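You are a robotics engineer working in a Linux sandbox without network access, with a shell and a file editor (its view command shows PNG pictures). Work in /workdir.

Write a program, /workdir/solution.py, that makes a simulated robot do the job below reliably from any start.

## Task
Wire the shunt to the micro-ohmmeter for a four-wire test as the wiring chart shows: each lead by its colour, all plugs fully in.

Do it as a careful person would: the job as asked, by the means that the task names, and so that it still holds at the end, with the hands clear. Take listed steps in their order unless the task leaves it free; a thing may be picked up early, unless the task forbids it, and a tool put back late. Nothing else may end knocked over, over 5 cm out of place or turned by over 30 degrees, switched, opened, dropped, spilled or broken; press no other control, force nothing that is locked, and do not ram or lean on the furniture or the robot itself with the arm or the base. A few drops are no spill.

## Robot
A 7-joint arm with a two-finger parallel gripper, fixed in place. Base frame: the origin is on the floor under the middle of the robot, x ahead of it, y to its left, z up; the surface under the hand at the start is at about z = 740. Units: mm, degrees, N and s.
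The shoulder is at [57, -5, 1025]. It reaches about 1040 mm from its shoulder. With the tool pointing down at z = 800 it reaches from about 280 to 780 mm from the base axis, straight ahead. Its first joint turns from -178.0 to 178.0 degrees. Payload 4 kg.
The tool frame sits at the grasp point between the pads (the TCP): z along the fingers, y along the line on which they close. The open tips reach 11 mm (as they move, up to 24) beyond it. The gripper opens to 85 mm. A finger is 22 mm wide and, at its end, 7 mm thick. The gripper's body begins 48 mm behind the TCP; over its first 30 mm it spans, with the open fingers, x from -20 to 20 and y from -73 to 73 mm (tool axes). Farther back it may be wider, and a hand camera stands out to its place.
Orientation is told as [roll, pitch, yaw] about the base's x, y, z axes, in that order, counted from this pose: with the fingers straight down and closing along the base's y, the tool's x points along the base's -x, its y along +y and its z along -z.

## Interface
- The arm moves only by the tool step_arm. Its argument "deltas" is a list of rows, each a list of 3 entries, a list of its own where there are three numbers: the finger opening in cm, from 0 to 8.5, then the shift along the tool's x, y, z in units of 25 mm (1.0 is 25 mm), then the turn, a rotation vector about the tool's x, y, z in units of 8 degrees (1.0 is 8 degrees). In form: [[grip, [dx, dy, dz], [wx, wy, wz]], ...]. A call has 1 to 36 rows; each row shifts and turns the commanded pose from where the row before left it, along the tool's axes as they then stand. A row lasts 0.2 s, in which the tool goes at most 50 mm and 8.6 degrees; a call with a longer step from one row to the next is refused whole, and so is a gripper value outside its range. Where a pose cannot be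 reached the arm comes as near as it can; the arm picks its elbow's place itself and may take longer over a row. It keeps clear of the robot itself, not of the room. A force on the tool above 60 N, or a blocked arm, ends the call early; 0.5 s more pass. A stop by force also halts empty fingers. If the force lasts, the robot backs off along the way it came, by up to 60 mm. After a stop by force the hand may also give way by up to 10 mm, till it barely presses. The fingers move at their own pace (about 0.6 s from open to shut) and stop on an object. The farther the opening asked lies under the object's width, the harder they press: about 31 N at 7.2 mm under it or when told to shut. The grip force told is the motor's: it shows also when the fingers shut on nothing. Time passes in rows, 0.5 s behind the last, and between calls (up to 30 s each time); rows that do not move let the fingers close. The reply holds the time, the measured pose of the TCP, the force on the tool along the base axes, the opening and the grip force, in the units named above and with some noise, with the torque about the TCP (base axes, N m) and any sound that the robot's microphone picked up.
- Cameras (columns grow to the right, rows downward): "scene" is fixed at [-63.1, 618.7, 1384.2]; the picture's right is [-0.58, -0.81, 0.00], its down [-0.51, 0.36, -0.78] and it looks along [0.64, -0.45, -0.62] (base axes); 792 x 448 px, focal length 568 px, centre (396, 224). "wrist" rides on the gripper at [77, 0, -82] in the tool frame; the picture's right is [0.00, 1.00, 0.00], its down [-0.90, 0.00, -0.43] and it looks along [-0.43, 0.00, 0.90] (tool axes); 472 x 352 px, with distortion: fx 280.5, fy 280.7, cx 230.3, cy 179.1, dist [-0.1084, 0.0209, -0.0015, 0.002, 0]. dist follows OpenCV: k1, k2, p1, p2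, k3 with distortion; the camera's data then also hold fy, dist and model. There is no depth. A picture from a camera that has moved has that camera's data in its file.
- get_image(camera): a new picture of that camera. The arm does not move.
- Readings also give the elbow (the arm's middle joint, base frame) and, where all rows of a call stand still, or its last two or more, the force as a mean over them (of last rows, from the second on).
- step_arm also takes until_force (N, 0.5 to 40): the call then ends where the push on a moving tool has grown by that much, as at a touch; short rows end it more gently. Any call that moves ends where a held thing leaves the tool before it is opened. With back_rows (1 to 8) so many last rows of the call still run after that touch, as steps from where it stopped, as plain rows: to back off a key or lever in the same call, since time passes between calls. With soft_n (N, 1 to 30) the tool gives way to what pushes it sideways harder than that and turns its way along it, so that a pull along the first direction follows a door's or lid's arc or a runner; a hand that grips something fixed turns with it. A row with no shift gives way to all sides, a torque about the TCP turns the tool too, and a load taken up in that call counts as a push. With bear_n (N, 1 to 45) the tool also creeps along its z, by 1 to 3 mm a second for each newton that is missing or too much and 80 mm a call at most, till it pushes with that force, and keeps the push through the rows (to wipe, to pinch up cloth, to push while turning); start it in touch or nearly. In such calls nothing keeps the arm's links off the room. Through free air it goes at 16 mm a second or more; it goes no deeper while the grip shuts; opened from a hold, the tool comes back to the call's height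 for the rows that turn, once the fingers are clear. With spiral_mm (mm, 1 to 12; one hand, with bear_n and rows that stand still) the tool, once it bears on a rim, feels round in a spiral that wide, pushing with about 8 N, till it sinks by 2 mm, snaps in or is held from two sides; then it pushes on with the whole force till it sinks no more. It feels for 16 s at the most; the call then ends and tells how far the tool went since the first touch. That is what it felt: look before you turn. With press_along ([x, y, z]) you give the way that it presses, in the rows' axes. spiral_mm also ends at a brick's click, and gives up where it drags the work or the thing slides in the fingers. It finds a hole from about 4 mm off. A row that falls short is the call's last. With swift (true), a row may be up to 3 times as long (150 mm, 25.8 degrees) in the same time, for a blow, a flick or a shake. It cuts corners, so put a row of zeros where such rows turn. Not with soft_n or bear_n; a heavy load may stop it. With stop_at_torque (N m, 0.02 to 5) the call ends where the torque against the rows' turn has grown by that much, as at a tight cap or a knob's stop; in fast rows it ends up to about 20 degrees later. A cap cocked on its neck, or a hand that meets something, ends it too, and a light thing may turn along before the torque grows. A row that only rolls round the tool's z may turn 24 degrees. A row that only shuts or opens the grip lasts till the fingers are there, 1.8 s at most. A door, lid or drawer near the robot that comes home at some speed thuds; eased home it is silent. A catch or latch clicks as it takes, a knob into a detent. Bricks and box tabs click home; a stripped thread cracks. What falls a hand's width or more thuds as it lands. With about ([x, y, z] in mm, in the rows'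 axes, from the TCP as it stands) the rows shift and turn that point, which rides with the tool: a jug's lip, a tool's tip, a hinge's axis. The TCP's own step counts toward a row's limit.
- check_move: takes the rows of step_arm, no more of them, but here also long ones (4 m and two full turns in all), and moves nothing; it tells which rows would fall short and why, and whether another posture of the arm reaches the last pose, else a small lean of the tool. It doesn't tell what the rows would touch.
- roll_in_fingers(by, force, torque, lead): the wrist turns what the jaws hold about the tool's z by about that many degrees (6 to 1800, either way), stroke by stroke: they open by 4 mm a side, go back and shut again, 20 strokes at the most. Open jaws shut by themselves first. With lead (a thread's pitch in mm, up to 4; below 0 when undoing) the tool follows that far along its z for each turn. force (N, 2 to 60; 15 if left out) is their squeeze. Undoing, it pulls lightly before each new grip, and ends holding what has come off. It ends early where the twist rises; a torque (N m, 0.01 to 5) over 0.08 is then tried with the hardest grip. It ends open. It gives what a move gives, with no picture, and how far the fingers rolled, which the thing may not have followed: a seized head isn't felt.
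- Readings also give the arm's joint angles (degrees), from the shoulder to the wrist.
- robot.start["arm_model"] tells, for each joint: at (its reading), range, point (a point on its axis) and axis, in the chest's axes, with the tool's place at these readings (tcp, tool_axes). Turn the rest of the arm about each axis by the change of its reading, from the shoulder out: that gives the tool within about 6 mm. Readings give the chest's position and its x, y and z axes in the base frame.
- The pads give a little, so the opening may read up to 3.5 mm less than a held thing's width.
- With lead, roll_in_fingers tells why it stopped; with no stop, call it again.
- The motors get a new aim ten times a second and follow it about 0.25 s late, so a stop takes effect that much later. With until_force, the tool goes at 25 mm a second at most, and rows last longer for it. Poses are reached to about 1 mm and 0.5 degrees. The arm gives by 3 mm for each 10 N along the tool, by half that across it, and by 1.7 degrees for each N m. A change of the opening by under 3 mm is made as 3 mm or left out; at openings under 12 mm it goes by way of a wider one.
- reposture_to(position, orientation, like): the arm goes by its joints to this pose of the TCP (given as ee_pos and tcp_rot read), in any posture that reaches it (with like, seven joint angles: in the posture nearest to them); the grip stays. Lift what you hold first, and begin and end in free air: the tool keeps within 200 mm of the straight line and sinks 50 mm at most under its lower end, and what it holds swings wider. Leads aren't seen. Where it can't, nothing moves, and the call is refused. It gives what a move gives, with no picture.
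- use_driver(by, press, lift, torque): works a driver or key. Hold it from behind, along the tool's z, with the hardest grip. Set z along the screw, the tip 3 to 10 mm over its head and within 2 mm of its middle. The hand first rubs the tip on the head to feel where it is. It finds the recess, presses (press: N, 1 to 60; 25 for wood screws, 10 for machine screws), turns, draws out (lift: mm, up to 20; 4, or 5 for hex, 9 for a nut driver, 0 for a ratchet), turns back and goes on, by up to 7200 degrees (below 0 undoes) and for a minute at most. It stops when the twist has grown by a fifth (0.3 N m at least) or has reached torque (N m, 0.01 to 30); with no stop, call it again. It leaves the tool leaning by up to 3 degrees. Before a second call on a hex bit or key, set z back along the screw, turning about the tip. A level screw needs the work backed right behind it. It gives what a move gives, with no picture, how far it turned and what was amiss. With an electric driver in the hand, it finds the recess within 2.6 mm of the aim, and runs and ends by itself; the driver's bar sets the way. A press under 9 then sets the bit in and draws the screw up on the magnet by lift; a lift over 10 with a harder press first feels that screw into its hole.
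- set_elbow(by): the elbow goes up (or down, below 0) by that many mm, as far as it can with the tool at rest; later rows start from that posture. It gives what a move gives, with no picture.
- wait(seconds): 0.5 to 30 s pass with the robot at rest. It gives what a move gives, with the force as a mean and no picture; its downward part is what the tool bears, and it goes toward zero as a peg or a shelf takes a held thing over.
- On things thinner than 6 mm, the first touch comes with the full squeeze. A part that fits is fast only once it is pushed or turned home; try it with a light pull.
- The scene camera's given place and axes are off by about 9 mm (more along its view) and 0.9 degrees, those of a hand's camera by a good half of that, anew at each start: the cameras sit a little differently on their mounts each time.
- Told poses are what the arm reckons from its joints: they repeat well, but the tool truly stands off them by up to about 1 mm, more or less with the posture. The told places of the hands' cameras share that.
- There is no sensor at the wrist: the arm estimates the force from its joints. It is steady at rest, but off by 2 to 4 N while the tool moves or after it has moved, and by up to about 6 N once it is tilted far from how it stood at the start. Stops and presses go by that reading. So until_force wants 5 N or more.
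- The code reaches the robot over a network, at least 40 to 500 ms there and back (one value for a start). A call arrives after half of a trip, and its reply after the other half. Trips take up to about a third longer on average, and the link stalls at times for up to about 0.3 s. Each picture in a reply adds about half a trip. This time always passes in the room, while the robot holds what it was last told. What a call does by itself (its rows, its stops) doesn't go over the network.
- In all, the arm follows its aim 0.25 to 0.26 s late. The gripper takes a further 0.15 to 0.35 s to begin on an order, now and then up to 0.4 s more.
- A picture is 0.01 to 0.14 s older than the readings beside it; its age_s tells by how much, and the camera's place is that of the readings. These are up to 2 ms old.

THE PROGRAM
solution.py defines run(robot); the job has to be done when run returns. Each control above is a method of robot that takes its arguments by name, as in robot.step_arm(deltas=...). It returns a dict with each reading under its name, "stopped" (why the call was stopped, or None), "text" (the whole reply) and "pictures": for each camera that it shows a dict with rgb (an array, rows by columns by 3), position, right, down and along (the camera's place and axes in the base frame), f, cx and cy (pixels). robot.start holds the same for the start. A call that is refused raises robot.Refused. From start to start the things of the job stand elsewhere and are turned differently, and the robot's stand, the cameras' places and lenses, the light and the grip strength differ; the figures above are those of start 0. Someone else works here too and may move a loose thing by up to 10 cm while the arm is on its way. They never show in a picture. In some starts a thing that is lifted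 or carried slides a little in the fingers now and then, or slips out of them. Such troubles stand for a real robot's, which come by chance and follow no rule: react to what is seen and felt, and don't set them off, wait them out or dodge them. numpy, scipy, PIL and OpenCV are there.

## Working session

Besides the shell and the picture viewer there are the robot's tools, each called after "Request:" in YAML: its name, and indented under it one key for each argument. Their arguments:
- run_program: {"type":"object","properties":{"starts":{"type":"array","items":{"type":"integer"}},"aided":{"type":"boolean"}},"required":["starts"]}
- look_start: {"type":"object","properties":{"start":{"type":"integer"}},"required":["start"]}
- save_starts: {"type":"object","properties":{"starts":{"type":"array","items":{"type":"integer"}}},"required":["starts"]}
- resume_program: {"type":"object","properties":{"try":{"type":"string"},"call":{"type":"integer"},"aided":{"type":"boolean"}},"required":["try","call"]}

Start 0 reads:
time_s: 0.0
ee_pos: [449.5, 97.3, 1109.7]
tcp_rot: [0.0, 0.0, 0.0]
wrist_force: [0.0, 0.0, 0.0]
wrist_torque: [0.0, 0.0, 0.0]
opening: 85.1
grasp_force: 0.0
joint angles: [-31.3, 25.3, -71.2, 79.6, 23.8, 91.6, 142.6]
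elbow: [204.0, -98.8, 1407.8]
chest position: [0.1, -0.1, 1024.6]
chest axes: [[1.0, 0.0004, 0.0], [-0.0004, 1.0, 0.0], [0.0, 0.0, 1.0]]
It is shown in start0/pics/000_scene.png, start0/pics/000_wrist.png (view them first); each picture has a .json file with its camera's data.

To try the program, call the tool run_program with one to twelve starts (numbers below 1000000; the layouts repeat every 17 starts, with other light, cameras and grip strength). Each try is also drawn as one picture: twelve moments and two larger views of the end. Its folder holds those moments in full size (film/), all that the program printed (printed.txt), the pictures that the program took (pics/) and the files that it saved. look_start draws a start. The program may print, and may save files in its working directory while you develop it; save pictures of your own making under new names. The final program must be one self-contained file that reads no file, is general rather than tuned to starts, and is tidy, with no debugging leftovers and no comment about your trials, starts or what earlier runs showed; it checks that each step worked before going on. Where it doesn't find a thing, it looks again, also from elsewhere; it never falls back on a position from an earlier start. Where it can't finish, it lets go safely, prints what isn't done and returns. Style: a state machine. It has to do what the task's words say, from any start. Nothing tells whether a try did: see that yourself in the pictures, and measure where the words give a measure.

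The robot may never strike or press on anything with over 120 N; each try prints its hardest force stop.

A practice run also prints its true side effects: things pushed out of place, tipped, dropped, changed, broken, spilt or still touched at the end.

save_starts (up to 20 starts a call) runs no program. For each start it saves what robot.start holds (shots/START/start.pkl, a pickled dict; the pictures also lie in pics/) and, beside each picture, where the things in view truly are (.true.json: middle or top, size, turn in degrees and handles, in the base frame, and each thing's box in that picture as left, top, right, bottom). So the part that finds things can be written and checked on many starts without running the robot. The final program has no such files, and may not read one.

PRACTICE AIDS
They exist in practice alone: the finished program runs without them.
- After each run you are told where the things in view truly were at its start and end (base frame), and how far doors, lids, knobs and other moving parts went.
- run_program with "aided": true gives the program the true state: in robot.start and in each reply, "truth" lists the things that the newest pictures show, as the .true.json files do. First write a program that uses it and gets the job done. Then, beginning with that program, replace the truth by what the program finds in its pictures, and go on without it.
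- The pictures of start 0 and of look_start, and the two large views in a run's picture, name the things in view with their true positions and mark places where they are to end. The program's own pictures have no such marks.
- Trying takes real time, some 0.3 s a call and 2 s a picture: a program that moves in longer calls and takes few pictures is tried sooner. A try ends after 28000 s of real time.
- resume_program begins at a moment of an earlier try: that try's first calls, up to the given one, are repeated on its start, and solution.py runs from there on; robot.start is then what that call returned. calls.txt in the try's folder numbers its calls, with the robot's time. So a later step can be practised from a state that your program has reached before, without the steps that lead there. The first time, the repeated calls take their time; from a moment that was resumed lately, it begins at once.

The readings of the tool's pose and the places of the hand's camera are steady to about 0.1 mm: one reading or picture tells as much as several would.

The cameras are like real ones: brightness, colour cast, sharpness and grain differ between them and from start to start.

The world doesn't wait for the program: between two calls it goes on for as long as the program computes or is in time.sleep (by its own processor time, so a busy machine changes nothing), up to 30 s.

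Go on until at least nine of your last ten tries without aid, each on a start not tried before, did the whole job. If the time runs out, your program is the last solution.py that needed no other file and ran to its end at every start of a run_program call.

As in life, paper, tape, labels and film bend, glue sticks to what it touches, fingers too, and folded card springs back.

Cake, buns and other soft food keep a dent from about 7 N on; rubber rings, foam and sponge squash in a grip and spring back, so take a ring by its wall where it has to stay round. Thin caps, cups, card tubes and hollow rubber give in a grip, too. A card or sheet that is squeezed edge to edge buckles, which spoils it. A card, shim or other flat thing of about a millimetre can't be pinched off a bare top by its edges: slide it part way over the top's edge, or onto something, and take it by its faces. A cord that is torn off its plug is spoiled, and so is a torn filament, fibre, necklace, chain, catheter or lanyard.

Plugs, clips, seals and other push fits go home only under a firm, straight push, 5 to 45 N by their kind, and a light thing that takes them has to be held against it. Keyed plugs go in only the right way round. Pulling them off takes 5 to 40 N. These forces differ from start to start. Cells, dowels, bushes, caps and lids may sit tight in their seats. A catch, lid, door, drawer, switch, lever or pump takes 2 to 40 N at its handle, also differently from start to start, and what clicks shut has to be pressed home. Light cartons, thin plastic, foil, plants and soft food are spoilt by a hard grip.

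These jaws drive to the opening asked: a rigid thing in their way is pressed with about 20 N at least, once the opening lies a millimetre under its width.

```bash
cd /workdir; ls -laR . | head -50; cat start0/pics/*.json; nproc; python3 -c "import cv2, numpy, scipy; print(cv2.__version__, numpy.__version__, scipy.__version__)"
```

```text
.:
total 16
drwxr-xr-x  4 agent agent 4096 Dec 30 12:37 .
drwxr-xr-x 22 root  root  4096 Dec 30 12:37 ..
drwxr-xr-x  2 agent agent 4096 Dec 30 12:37 pics
drwxr-xr-x  3 agent agent 4096 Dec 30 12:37 start0

./pics:
total 8
drwxr-xr-x 2 agent agent 4096 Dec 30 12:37 .
drwxr-xr-x 4 agent agent 4096 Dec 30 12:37 ..

./start0:
total 12
drwxr-xr-x 3 agent agent 4096 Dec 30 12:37 .
drwxr-xr-x 4 agent agent 4096 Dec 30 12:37 ..
drwxr-xr-x 2 agent agent 4096 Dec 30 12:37 pics

./start0/pics:
total 896
drwxr-xr-x 2 agent agent   4096 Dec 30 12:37 .
drwxr-xr-x 3 agent agent   4096 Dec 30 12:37 ..
-rw-r--r-- 1 agent agent    197 Jan  1  1970 000_scene.json
-rw-r--r-- 1 agent agent 608194 Jan  1  1970 000_scene.png
-rw-r--r-- 1 agent agent    270 Jan  1  1970 000_wrist.json
-rw-r--r-- 1 agent agent 288210 Jan  1  1970 000_wrist.png
{"position": [-63.1, 618.7, 1384.2], "right": [-0.5803, -0.8144, 0.0], "down": [-0.5085, 0.3623, -0.7811], "along": [0.6361, -0.4533, -0.6244], "f": 568.4, "cx": 396.0, "cy": 224.0, "age_s": 0.065}{"position": [371.6, 97.4, 1190.8], "right": [-0.0016, 1.0, 0.0008], "down": [0.9025, 0.0011, 0.4306], "along": [0.4306, 0.0014, -0.9025], "f": 280.5, "cx": 230.3, "cy": 179.1, "fy": 280.7, "dist": [-0.1084, 0.0209, -0.0015, 0.002, 0], "model": "radial", "age_s": 0.022}2
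4.12.0 2.3.5 1.16.1
```

View /workdir/start0/pics/000_scene.png

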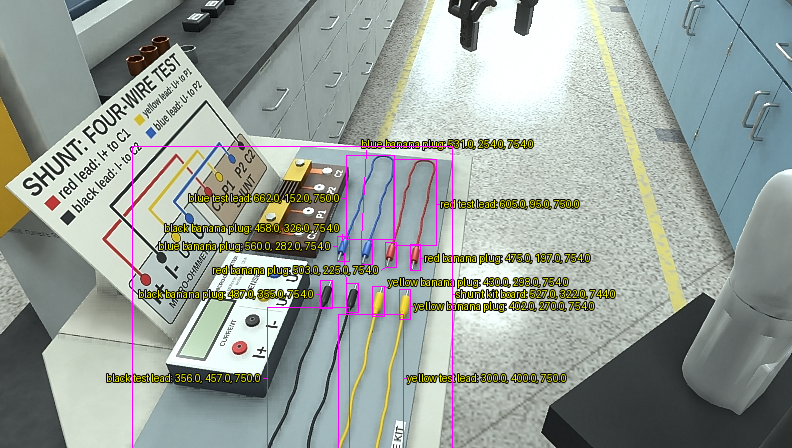

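View /workdir/start0/pics/000_wrist.png

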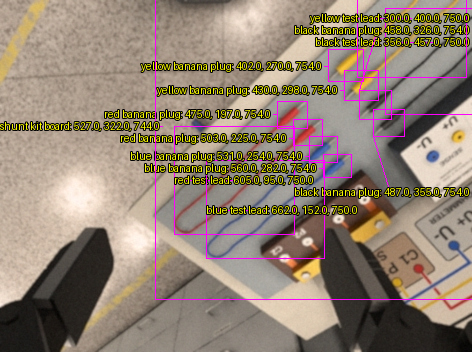

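Request:
save_starts:
  starts: [0,1,2,3,4,5,6,7,8,9,10,11,12,13,14,15,16]

```text
shots/0: start.pkl, pics/000_scene.true.json, pics/000_wrist.true.json
shots/1: start.pkl, pics/000_scene.true.json, pics/000_wrist.true.json
shots/2: start.pkl, pics/000_scene.true.json, pics/000_wrist.true.json
shots/3: start.pkl, pics/000_scene.true.json, pics/000_wrist.true.json
shots/4: start.pkl, pics/000_scene.true.json, pics/000_wrist.true.json
shots/5: start.pkl, pics/000_scene.true.json, pics/000_wrist.true.json
shots/6: start.pkl, pics/000_scene.true.json, pics/000_wrist.true.json
shots/7: start.pkl, pics/000_scene.true.json, pics/000_wrist.true.json
shots/8: start.pkl, pics/000_scene.true.json, pics/000_wrist.true.json
shots/9: start.pkl, pics/000_scene.true.json, pics/000_wrist.true.json
shots/10: start.pkl, pics/000_scene.true.json, pics/000_wrist.true.json
shots/11: start.pkl, pics/000_scene.true.json, pics/000_wrist.true.json
shots/12: start.pkl, pics/000_scene.true.json, pics/000_wrist.true.json
shots/13: start.pkl, pics/000_scene.true.json, pics/000_wrist.true.json
shots/14: start.pkl, pics/000_scene.true.json, pics/000_wrist.true.json
shots/15: start.pkl, pics/000_scene.true.json, pics/000_wrist.true.json
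shots/16: start.pkl, pics/000_scene.true.json, pics/000_wrist.true.json
```

```bash
cd /workdir; ls shots/0 shots/0/pics; cat shots/0/pics/000_scene.true.json; echo; python3 -c "
import pickle
d=pickle.load(open('shots/0/start.pkl','rb'))
for k,v in d.items():
    if k=='pictures':
        for c,p in v.items(): print(c,{a:(b if a!='rgb' else b.shape) for a,b in p.items()})
    else: print(k,v)
"
python3 -c "
from PIL import Image
ims=[Image.open(f'shots/{i}/pics/000_scene.png') for i in range(17)]
print([i.size for i in ims])
for k in range(3):
    W=Image.new('RGB',(792*2,448*3))
    for j,im in enumerate(ims[k*6:k*6+6]): W.paste(im,((j%2)*792,(j//2)*448))
    W.save(f'pics/scenes{k}.png')
ims=[Image.open(f'shots/{i}/pics/000_wrist.png') for i in range(17)]
print([i.size for i in ims])
W=Image.new('RGB',(472*4,352*5))
for j,im in enumerate(ims): W.paste(im,((j%4)*472,(j//4)*352))
W.save('pics/wrists.png')
"
```

```text
shots/0:
pics
start.pkl

shots/0/pics:
000_scene.json
000_scene.png
000_scene.true.json
000_wrist.json
000_wrist.png
000_wrist.true.json
{"time_s": 0.0, "things": [{"name": "red test lead", "centre": [605.0, 95.0, 750.0], "corners": [[702.0, 17.0, 750.0], [522.0, 207.0, 754.0], [493.0, 178.0, 754.0], [684.0, -4.0, 750.0]], "top_z": 754.0, "box": [393, 159, 436, 245]}, {"name": "red banana plug", "centre": [475.0, 197.0, 754.0], "size": [13.0, 13.0, 57.0], "yaw": 45.0, "tilt": 90, "foot_top_z": [748.0, 761.0], "box": [410, 244, 420, 270]}, {"name": "red banana plug", "centre": [503.0, 225.0, 754.0], "size": [13.0, 13.0, 57.0], "yaw": -135.0, "tilt": 90, "foot_top_z": [748.0, 761.0], "box": [385, 242, 396, 267]}, {"name": "black test lead", "centre": [356.0, 457.0, 750.0], "corners": [[468.0, 374.0, 754.0], [282.0, 551.0, 750.0], [257.0, 530.0, 750.0], [440.0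, 345.0, 754.0]], "top_z": 754.0, "box": [267, 307, 349, 448]}, {"name": "black banana plug", "centre": [458.0, 326.0, 754.0], "size": [13.0, 13.0, 57.0], "yaw": -135.0, "tilt": 90, "foot_top_z": [748.0, 761.0], "box": [346, 283, 358, 312]}, {"name": "black banana plug", "centre": [487.0, 355.0, 754.0], "size": [13.0, 13.0, 57.0], "yaw": 45.0, "tilt": 90, "foot_top_z": [748.0, 761.0], "box": [320, 280, 332, 308]}, {"name": "yellow test lead", "centre": [300.0, 400.0, 750.0], "corners": [[411.0, 317.0, 754.0], [226.0, 499.0, 750.0], [206.0, 478.0, 750.0], [383.0, 289.0, 754.0]], "top_z": 754.0, "box": [338, 314, 403, 448]}, {"name": "yellow banana plug", "centre": [402.0, 270.0, 754.0], "size": [13.0, 13.0, 57.0], "yaw": -135.0, "tilt": 90, "foot_top_z": [748.0, 761.0], "box": [399, 289, 410, 319]}, {"name": "yellow banana plug", "centre": [430.0, 298.0, 754.0], "size": [13.0, 13.0, 57.0], "yaw": -135.0, "tilt": 90, "foot_top_z": [748.0, 761.0], "box": [372, 286, 384, 316]}, {"name": "blue test lead", "centre": [662.0, 152.0, 750.0], "corners": [[763.0, 73.0, 750.0], [578.0, 263.0, 754.0], [550.0, 235.0, 754.0], [740.0, 55.0, 750.0]], "top_z": 754.0, "box": [346, 155, 394, 239]}, {"name": "blue banana plug", "centre": [531.0, 254.0, 754.0], "size": [13.0, 13.0, 57.0], "yaw": -135.0, "tilt": 90, "foot_top_z": [748.0, 761.0], "box": [361, 239, 372, 264]}, {"name": "blue banana plug", "centre": [560.0, 282.0, 754.0], "size": [13.0, 13.0, 57.0], "yaw": -135.0, "tilt": 90, "foot_top_z": [748.0, 761.0], "box": [337, 236, 349, 261]}, {"name": "shunt kit board", "centre": [527.0, 322.0, 744.0], "size": [720.0, 320.0, 8.0], "yaw": -45.0, "tilt": 0, "foot_top_z": [740.0, 748.0], "box": [132, 146, 452, 448]}]}
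stopped None
text time_s: 0.0
ee_pos: [449.5, 97.3, 1109.7]
tcp_rot: [0.0, 0.0, 0.0]
wrist_force: [0.0, 0.0, 0.0]
wrist_torque: [0.0, 0.0, 0.0]
opening: 85.1
grasp_force: 0.0
joint angles: [-31.3, 25.3, -71.2, 79.6, 23.8, 91.6, 142.6]
elbow: [204.0, -98.8, 1407.8]
chest position: [0.1, -0.1, 1024.6]
chest axes: [[1.0, 0.0004, 0.0], [-0.0004, 1.0, 0.0], [0.0, 0.0, 1.0]]
time_s 0.0
ee_pos [449.5, 97.3, 1109.7]
tcp_rot [0.0, 0.0, 0.0]
wrist_force [0.0, 0.0, 0.0]
wrist_torque [0.0, 0.0, 0.0]
opening 85.1
grasp_force 0.0
joint angles [-31.3, 25.3, -71.2, 79.6, 23.8, 91.6, 142.6]
elbow [204.0, -98.8, 1407.8]
chest position [0.1, -0.1, 1024.6]
chest axes [[1.0, 0.0004, 0.0], [-0.0004, 1.0, 0.0], [0.0, 0.0, 1.0]]
scene {'position': array([ -63.1,  618.7, 1384.2]), 'right': array([-0.5803, -0.8144,  0.    ]), 'down': array([-0.5085,  0.3623, -0.7811]), 'along': array([ 0.6361, -0.4533, -0.6244]), 'f': 568.4, 'cx': 396.0, 'cy': 224.0, 'age_s': 0.065, 'rgb': (448, 792, 3)}
wrist {'position': array([ 371.6,   97.4, 1190.8]), 'right': array([-1.6e-03,  1.0e+00,  8.0e-04]), 'down': array([0.9025, 0.0011, 0.4306]), 'along': array([ 0.4306,  0.0014, -0.9025]), 'f': 280.5, 'cx': 230.3, 'cy': 179.1, 'fy': 280.7, 'dist': array([-0.1084,  0.0209, -0.0015,  0.002 ,  0.    ]), 'model': 'radial', 'age_s': 0.022, 'rgb': (352, 472, 3)}
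arm_model {'at': [-31.26, 25.26, -71.18, 79.6, 23.8, 91.61, 142.6], 'range': [[-175.0, 175.0], [-126.0, 126.0], [-175.0, 175.0], [2.0, 145.0], [-175.0, 175.0], [-117.0, 117.0], [-175.0, 175.0]], 'point': [[60.0, 0.0, -128.4], [57.2, -4.6, 0.0], [130.6, -56.6, 190.3], [203.8, -98.7, 383.1], [365.8, 32.4, 391.5], [449.8, 96.9, 394.4], [449.6, 97.1, 227.0]], 'axis': [[0.0, 0.0, 1.0], [0.519, 0.8548, 0.0], [-0.3648, 0.2215, -0.9044], [-0.5643, 0.72, 0.404], [-0.7943, -0.6069, -0.0279], [-0.6071, 0.7946, 0.0006], [0.0005, -0.0004, 1.0]], 'slides': [False, False, False, False, False, False, False], 'tcp': [449.5, 97.1, 84.9], 'tool_axes': [[-1.0, 0.0003, 0.0005], [0.0003, 1.0, 0.0004], [-0.0005, 0.0004, -1.0]]}
[(792, 448), (792, 448), (792, 448), (792, 448), (792, 448), (792, 448), (792, 448), (792, 448), (792, 448), (792, 448), (792, 448), (792, 448), (792, 448), (792, 448), (792, 448), (792, 448), (792, 448)]
[(472, 352), (472, 352), (472, 352), (472, 352), (472, 352), (472, 352), (472, 352), (472, 352), (472, 352), (472, 352), (472, 352), (472, 352), (472, 352), (472, 352), (472, 352), (472, 352), (472, 352)]
```

View /workdir/pics/scenes0.png

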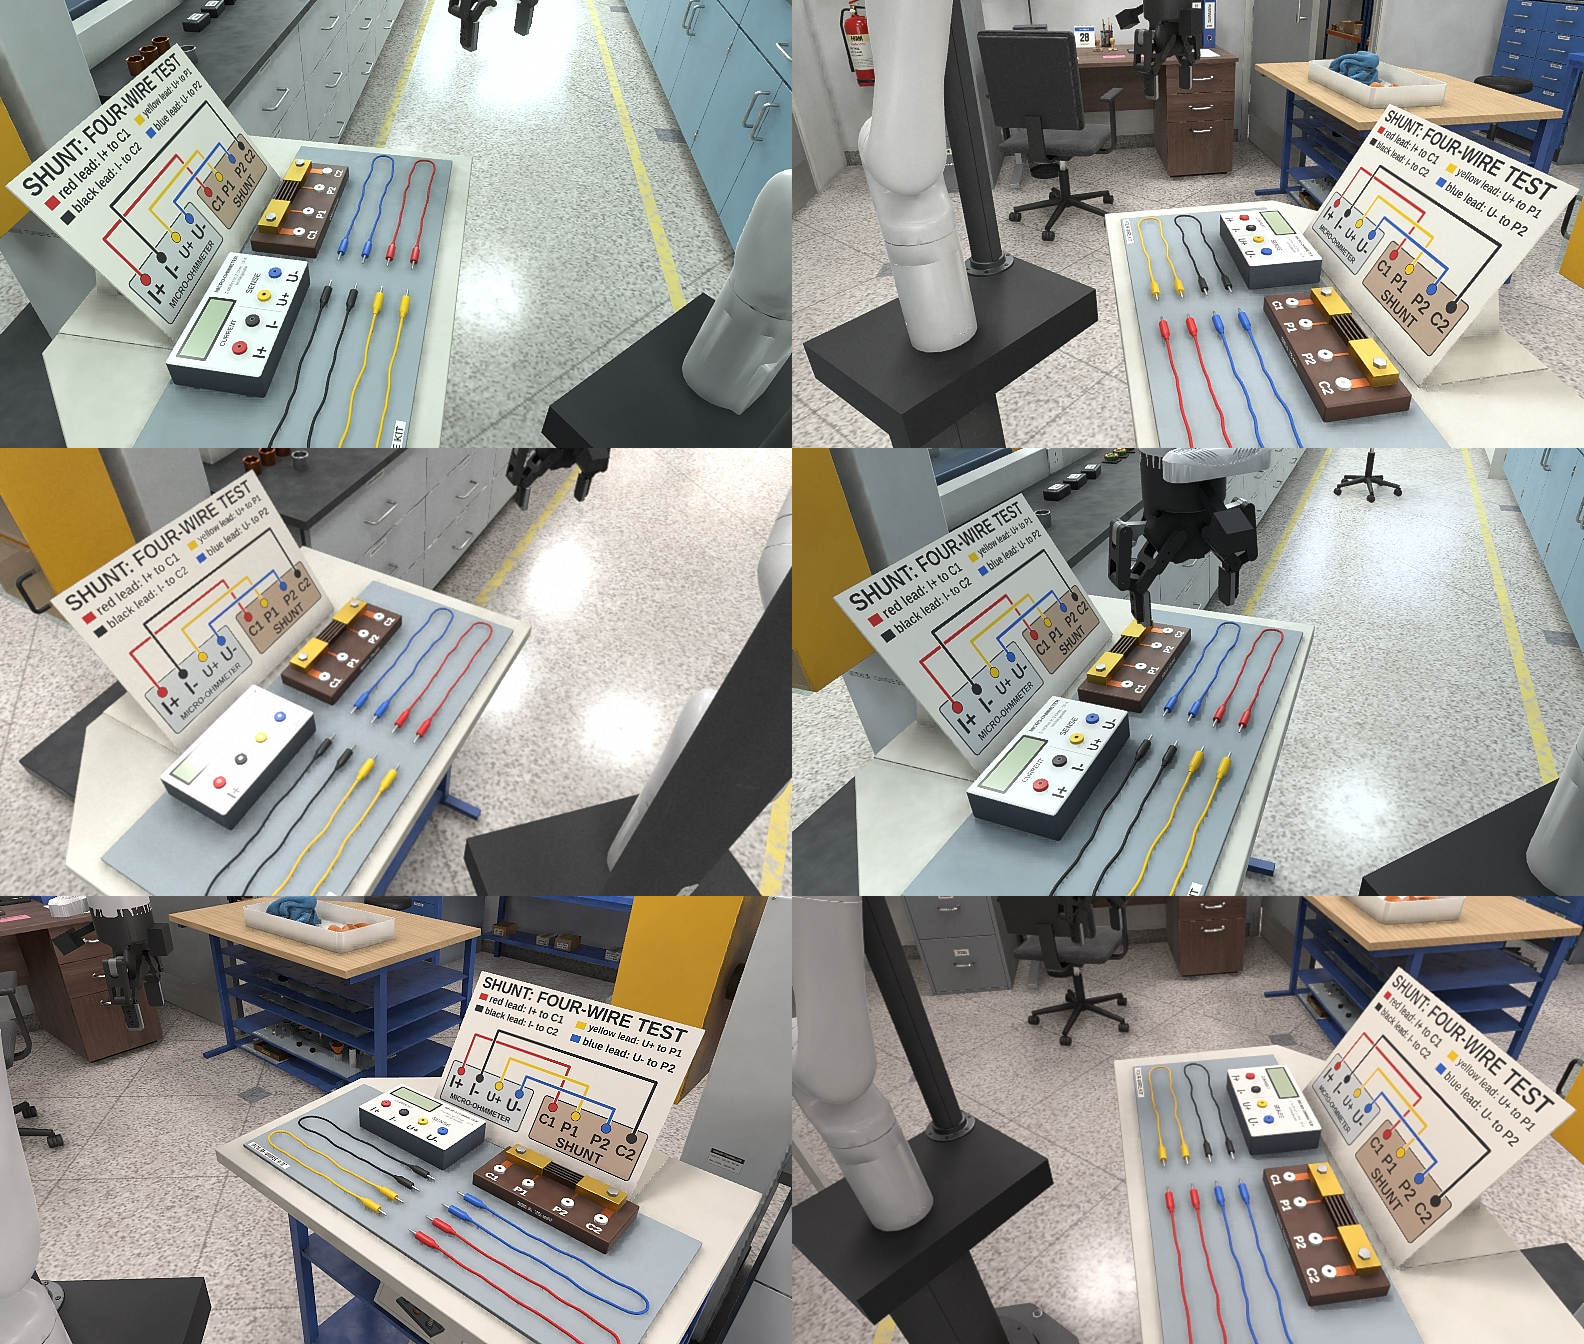

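View /workdir/pics/scenes1.png

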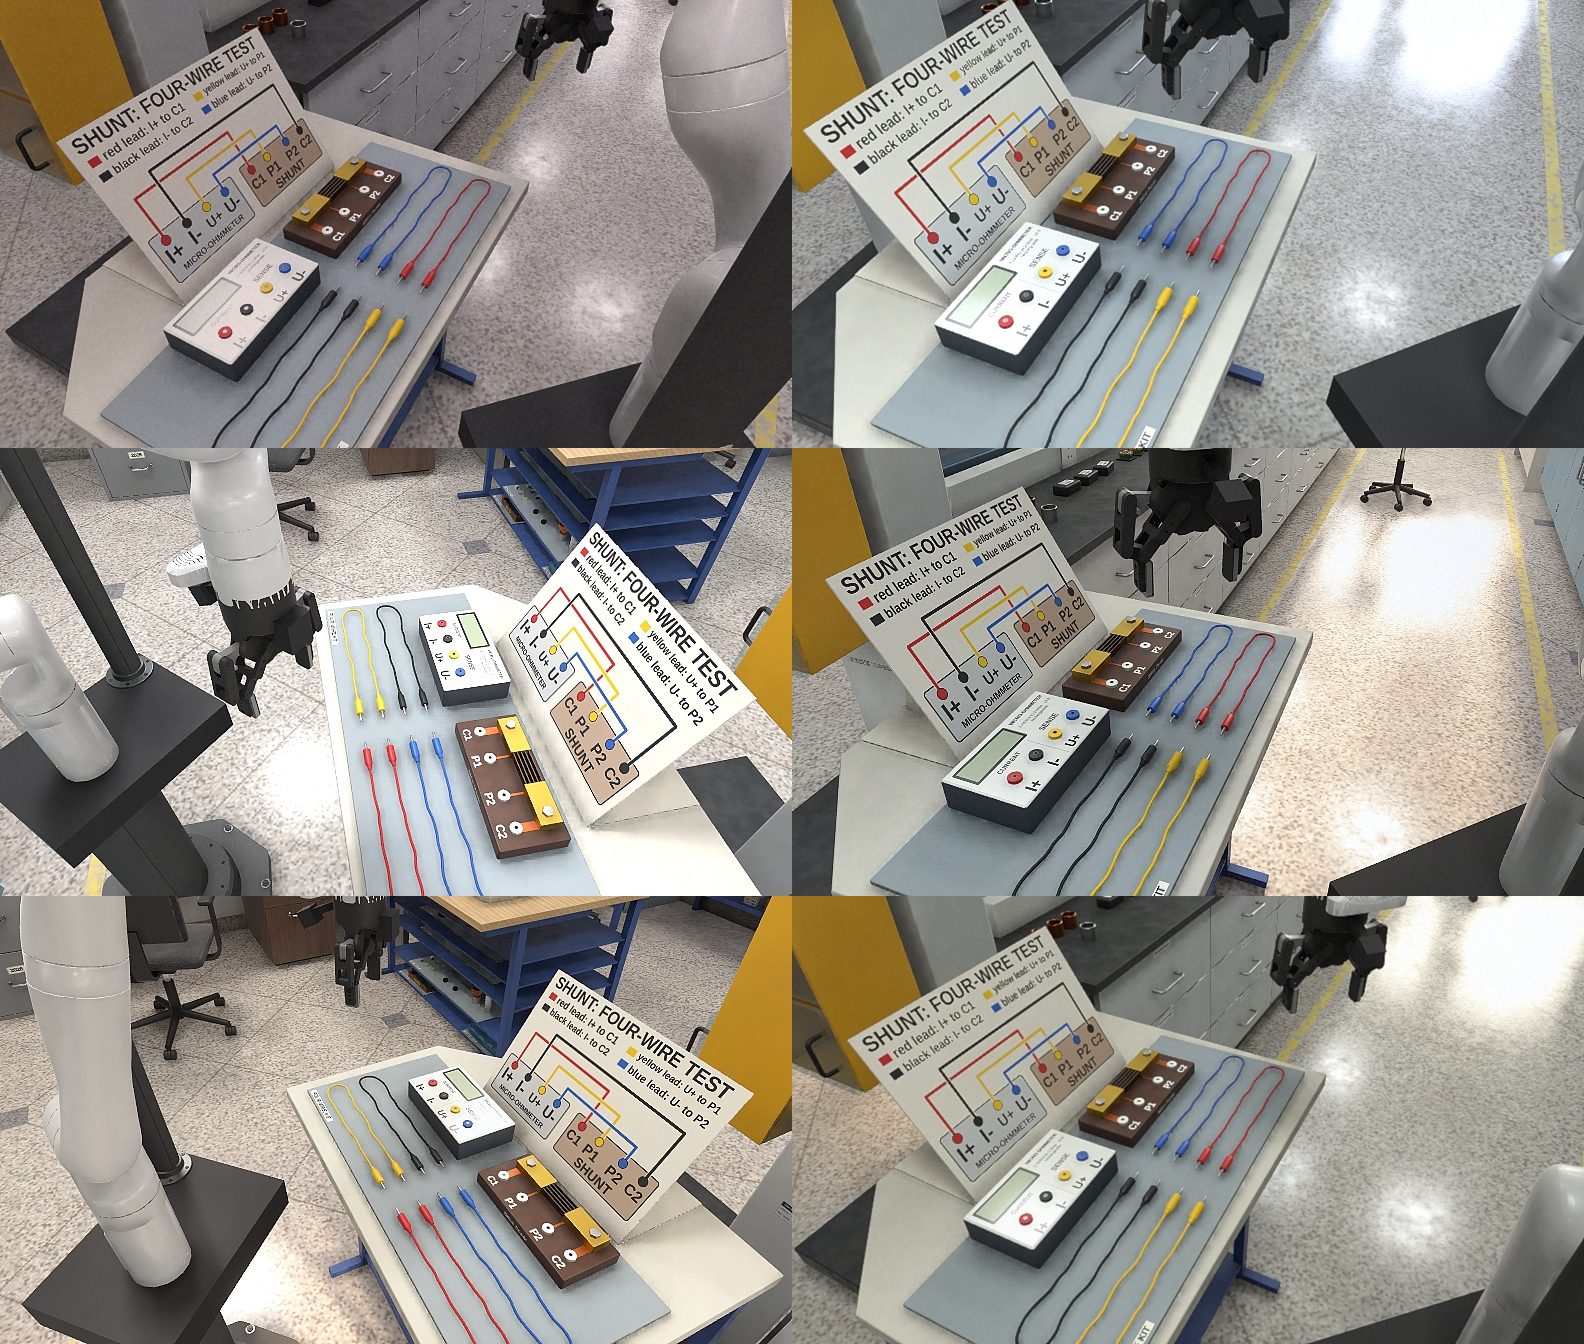

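View /workdir/pics/scenes2.png

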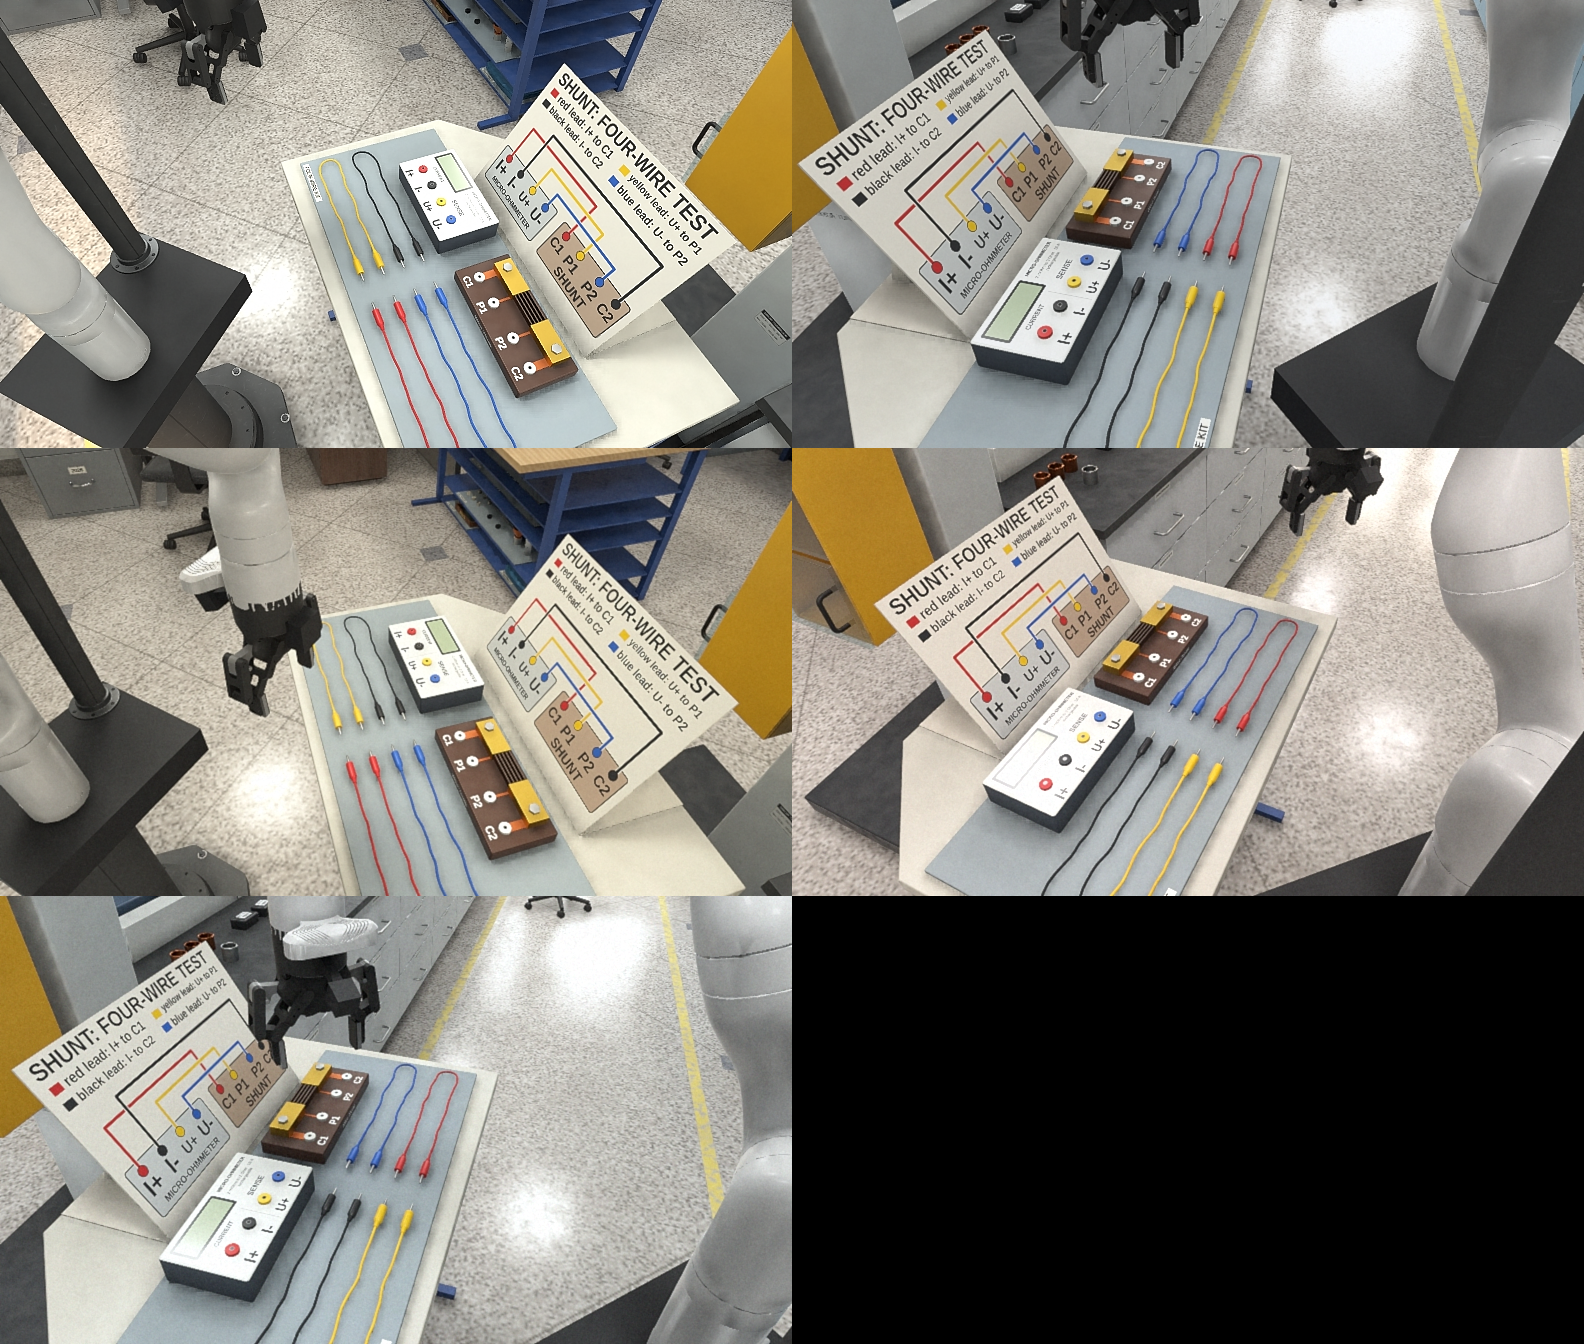

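View /workdir/pics/wrists.png

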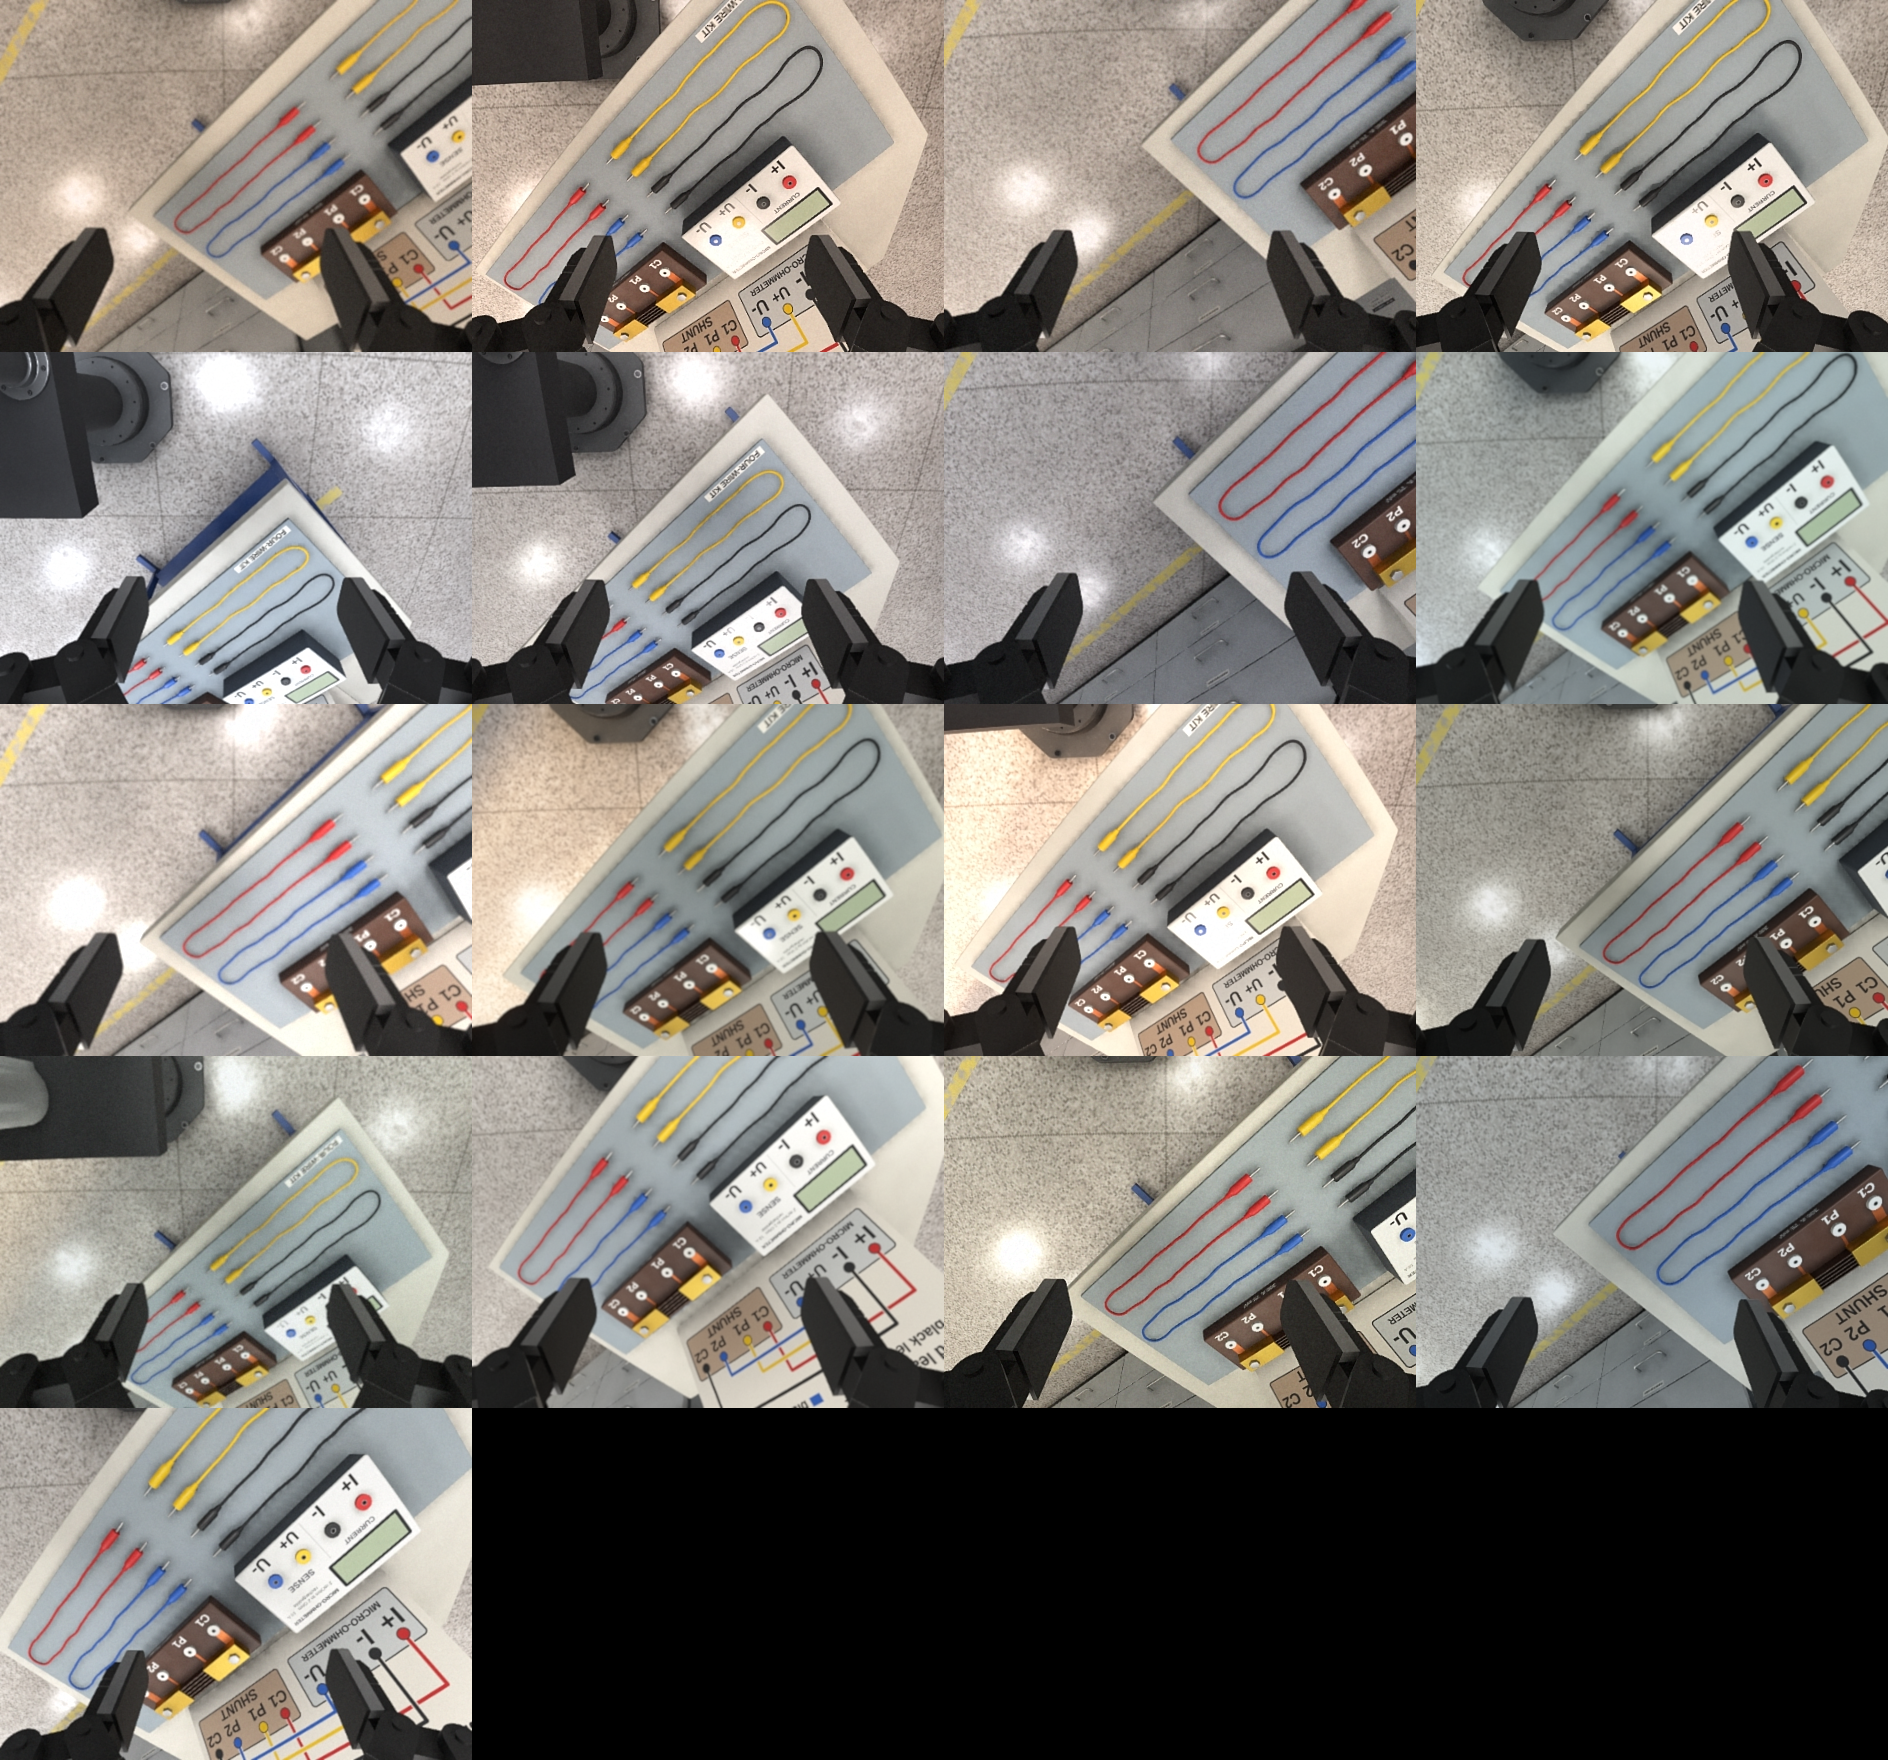

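```bash
cd /workdir; cat > tab.py <<'E'
import json,pickle,numpy as np
for s in range(17):
    th={}
    T=json.load(open(f'shots/{s}/pics/000_scene.true.json'))['things']
    d=pickle.load(open(f'shots/{s}/start.pkl','rb'))
    b=[t for t in T if 'board' in t['name']][0]
    c=np.array(b['centre']);a=np.radians(b['yaw'])
    R=np.array([[np.cos(a),-np.sin(a),0],[np.sin(a),np.cos(a),0],[0,0,1]])
    print(s,b['centre'],b['yaw'],b['size'],'ee',d['ee_pos'],d['tcp_rot'],'chest',d['chest position'],d['joint angles'], set(t['name'] for t in T if 'lead' not in t['name'] and 'plug' not in t['name']))
    print('    ',[(t['name'][:3],)+tuple(np.round(R.T@(np.array(t['centre'])-c)).astype(int).tolist())+(round((t['yaw']-b['yaw'])%180),) for t in T if 'plug' in t['name']])
    w=d['pictures']['wrist'];print('    ',w['f'],w['cx'],w['cy'],w['dist'],np.round(w['position']-np.array(d['ee_pos']),1),w['along'])
E
python3 tab.py
```

```text
0 [527.0, 322.0, 744.0] -45.0 [720.0, 320.0, 8.0] ee [449.5, 97.3, 1109.7] [0.0, 0.0, 0.0] chest [0.1, -0.1, 1024.6] [-31.3, 25.3, -71.2, 79.6, 23.8, 91.6, 142.6] {'shunt kit board'}
     [('red', 52, -125, 10, 90), ('red', 52, -86, 10, 90), ('bla', -52, -46, 10, 90), ('bla', -52, -5, 10, 90), ('yel', -52, -125, 10, 90), ('yel', -52, -86, 10, 90), ('blu', 51, -45, 10, 90), ('blu', 52, -5, 10, 90)]
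     280.5 230.3 179.1 [-0.1084  0.0209 -0.0015  0.002   0.    ] [-77.9   0.1  81.1] [ 0.4306  0.0014 -0.9025]
1 [388.0, 302.0, 744.0] -46.0 [720.0, 320.0, 8.0] ee [206.3, 376.1, 1056.0] [0.0, 0.0, 0.0] chest [-0.0, -0.0, 1024.7] [67.6, 13.3, -1.1, 89.3, 0.2, 77.3, 111.2] {'micro-ohmmeter', 'shunt kit board'}
     [('red', 52, -126, 10, 91), ('red', 52, -85, 10, 90), ('bla', -52, -46, 10, 90), ('bla', -52, -6, 10, 91), ('yel', -51, -126, 10, 85), ('yel', -51, -86, 10, 90), ('blu', 52, -45, 10, 90), ('blu', 52, -5, 10, 90)]
     280.5 230.3 179.1 [-0.1084  0.0209 -0.0015  0.002   0.    ] [-76.1   0.5  80.9] [ 4.308e-01  4.000e-04 -9.024e-01]Traceback (most recent call last):
  File "/workdir/tab.py", line 6, in <module>
    b=[t for t in T if 'board' in t['name']][0]
      ~~~~~~~~~~~~~~~~~~~~~~~~~~~~~~~~~~~~~~^^^
IndexError: list index out of range
```

Request:
look_start:
  start: 4

```text
time_s: 0.0
ee_pos: [73.6, 454.3, 1044.3]
tcp_rot: [0.1, 0.0, 0.0]
wrist_force: [0.0, 0.0, 0.0]
wrist_torque: [0.0, 0.0, 0.0]
opening: 85.2
grasp_force: 0.0
joint angles: [88.2, 20.3, 0.1, 81.7, 0.0, 77.8, 91.9]
elbow: [70.1, 146.0, 1419.0]
chest position: [-0.1, 0.0, 1024.9]
chest axes: [[1.0, 0.0004, 0.0], [-0.0004, 1.0, 0.0], [0.0, 0.0, 1.0]]
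pictures: runs/002_start4/pics/000_scene.png, runs/002_start4/pics/000_wrist.png
```

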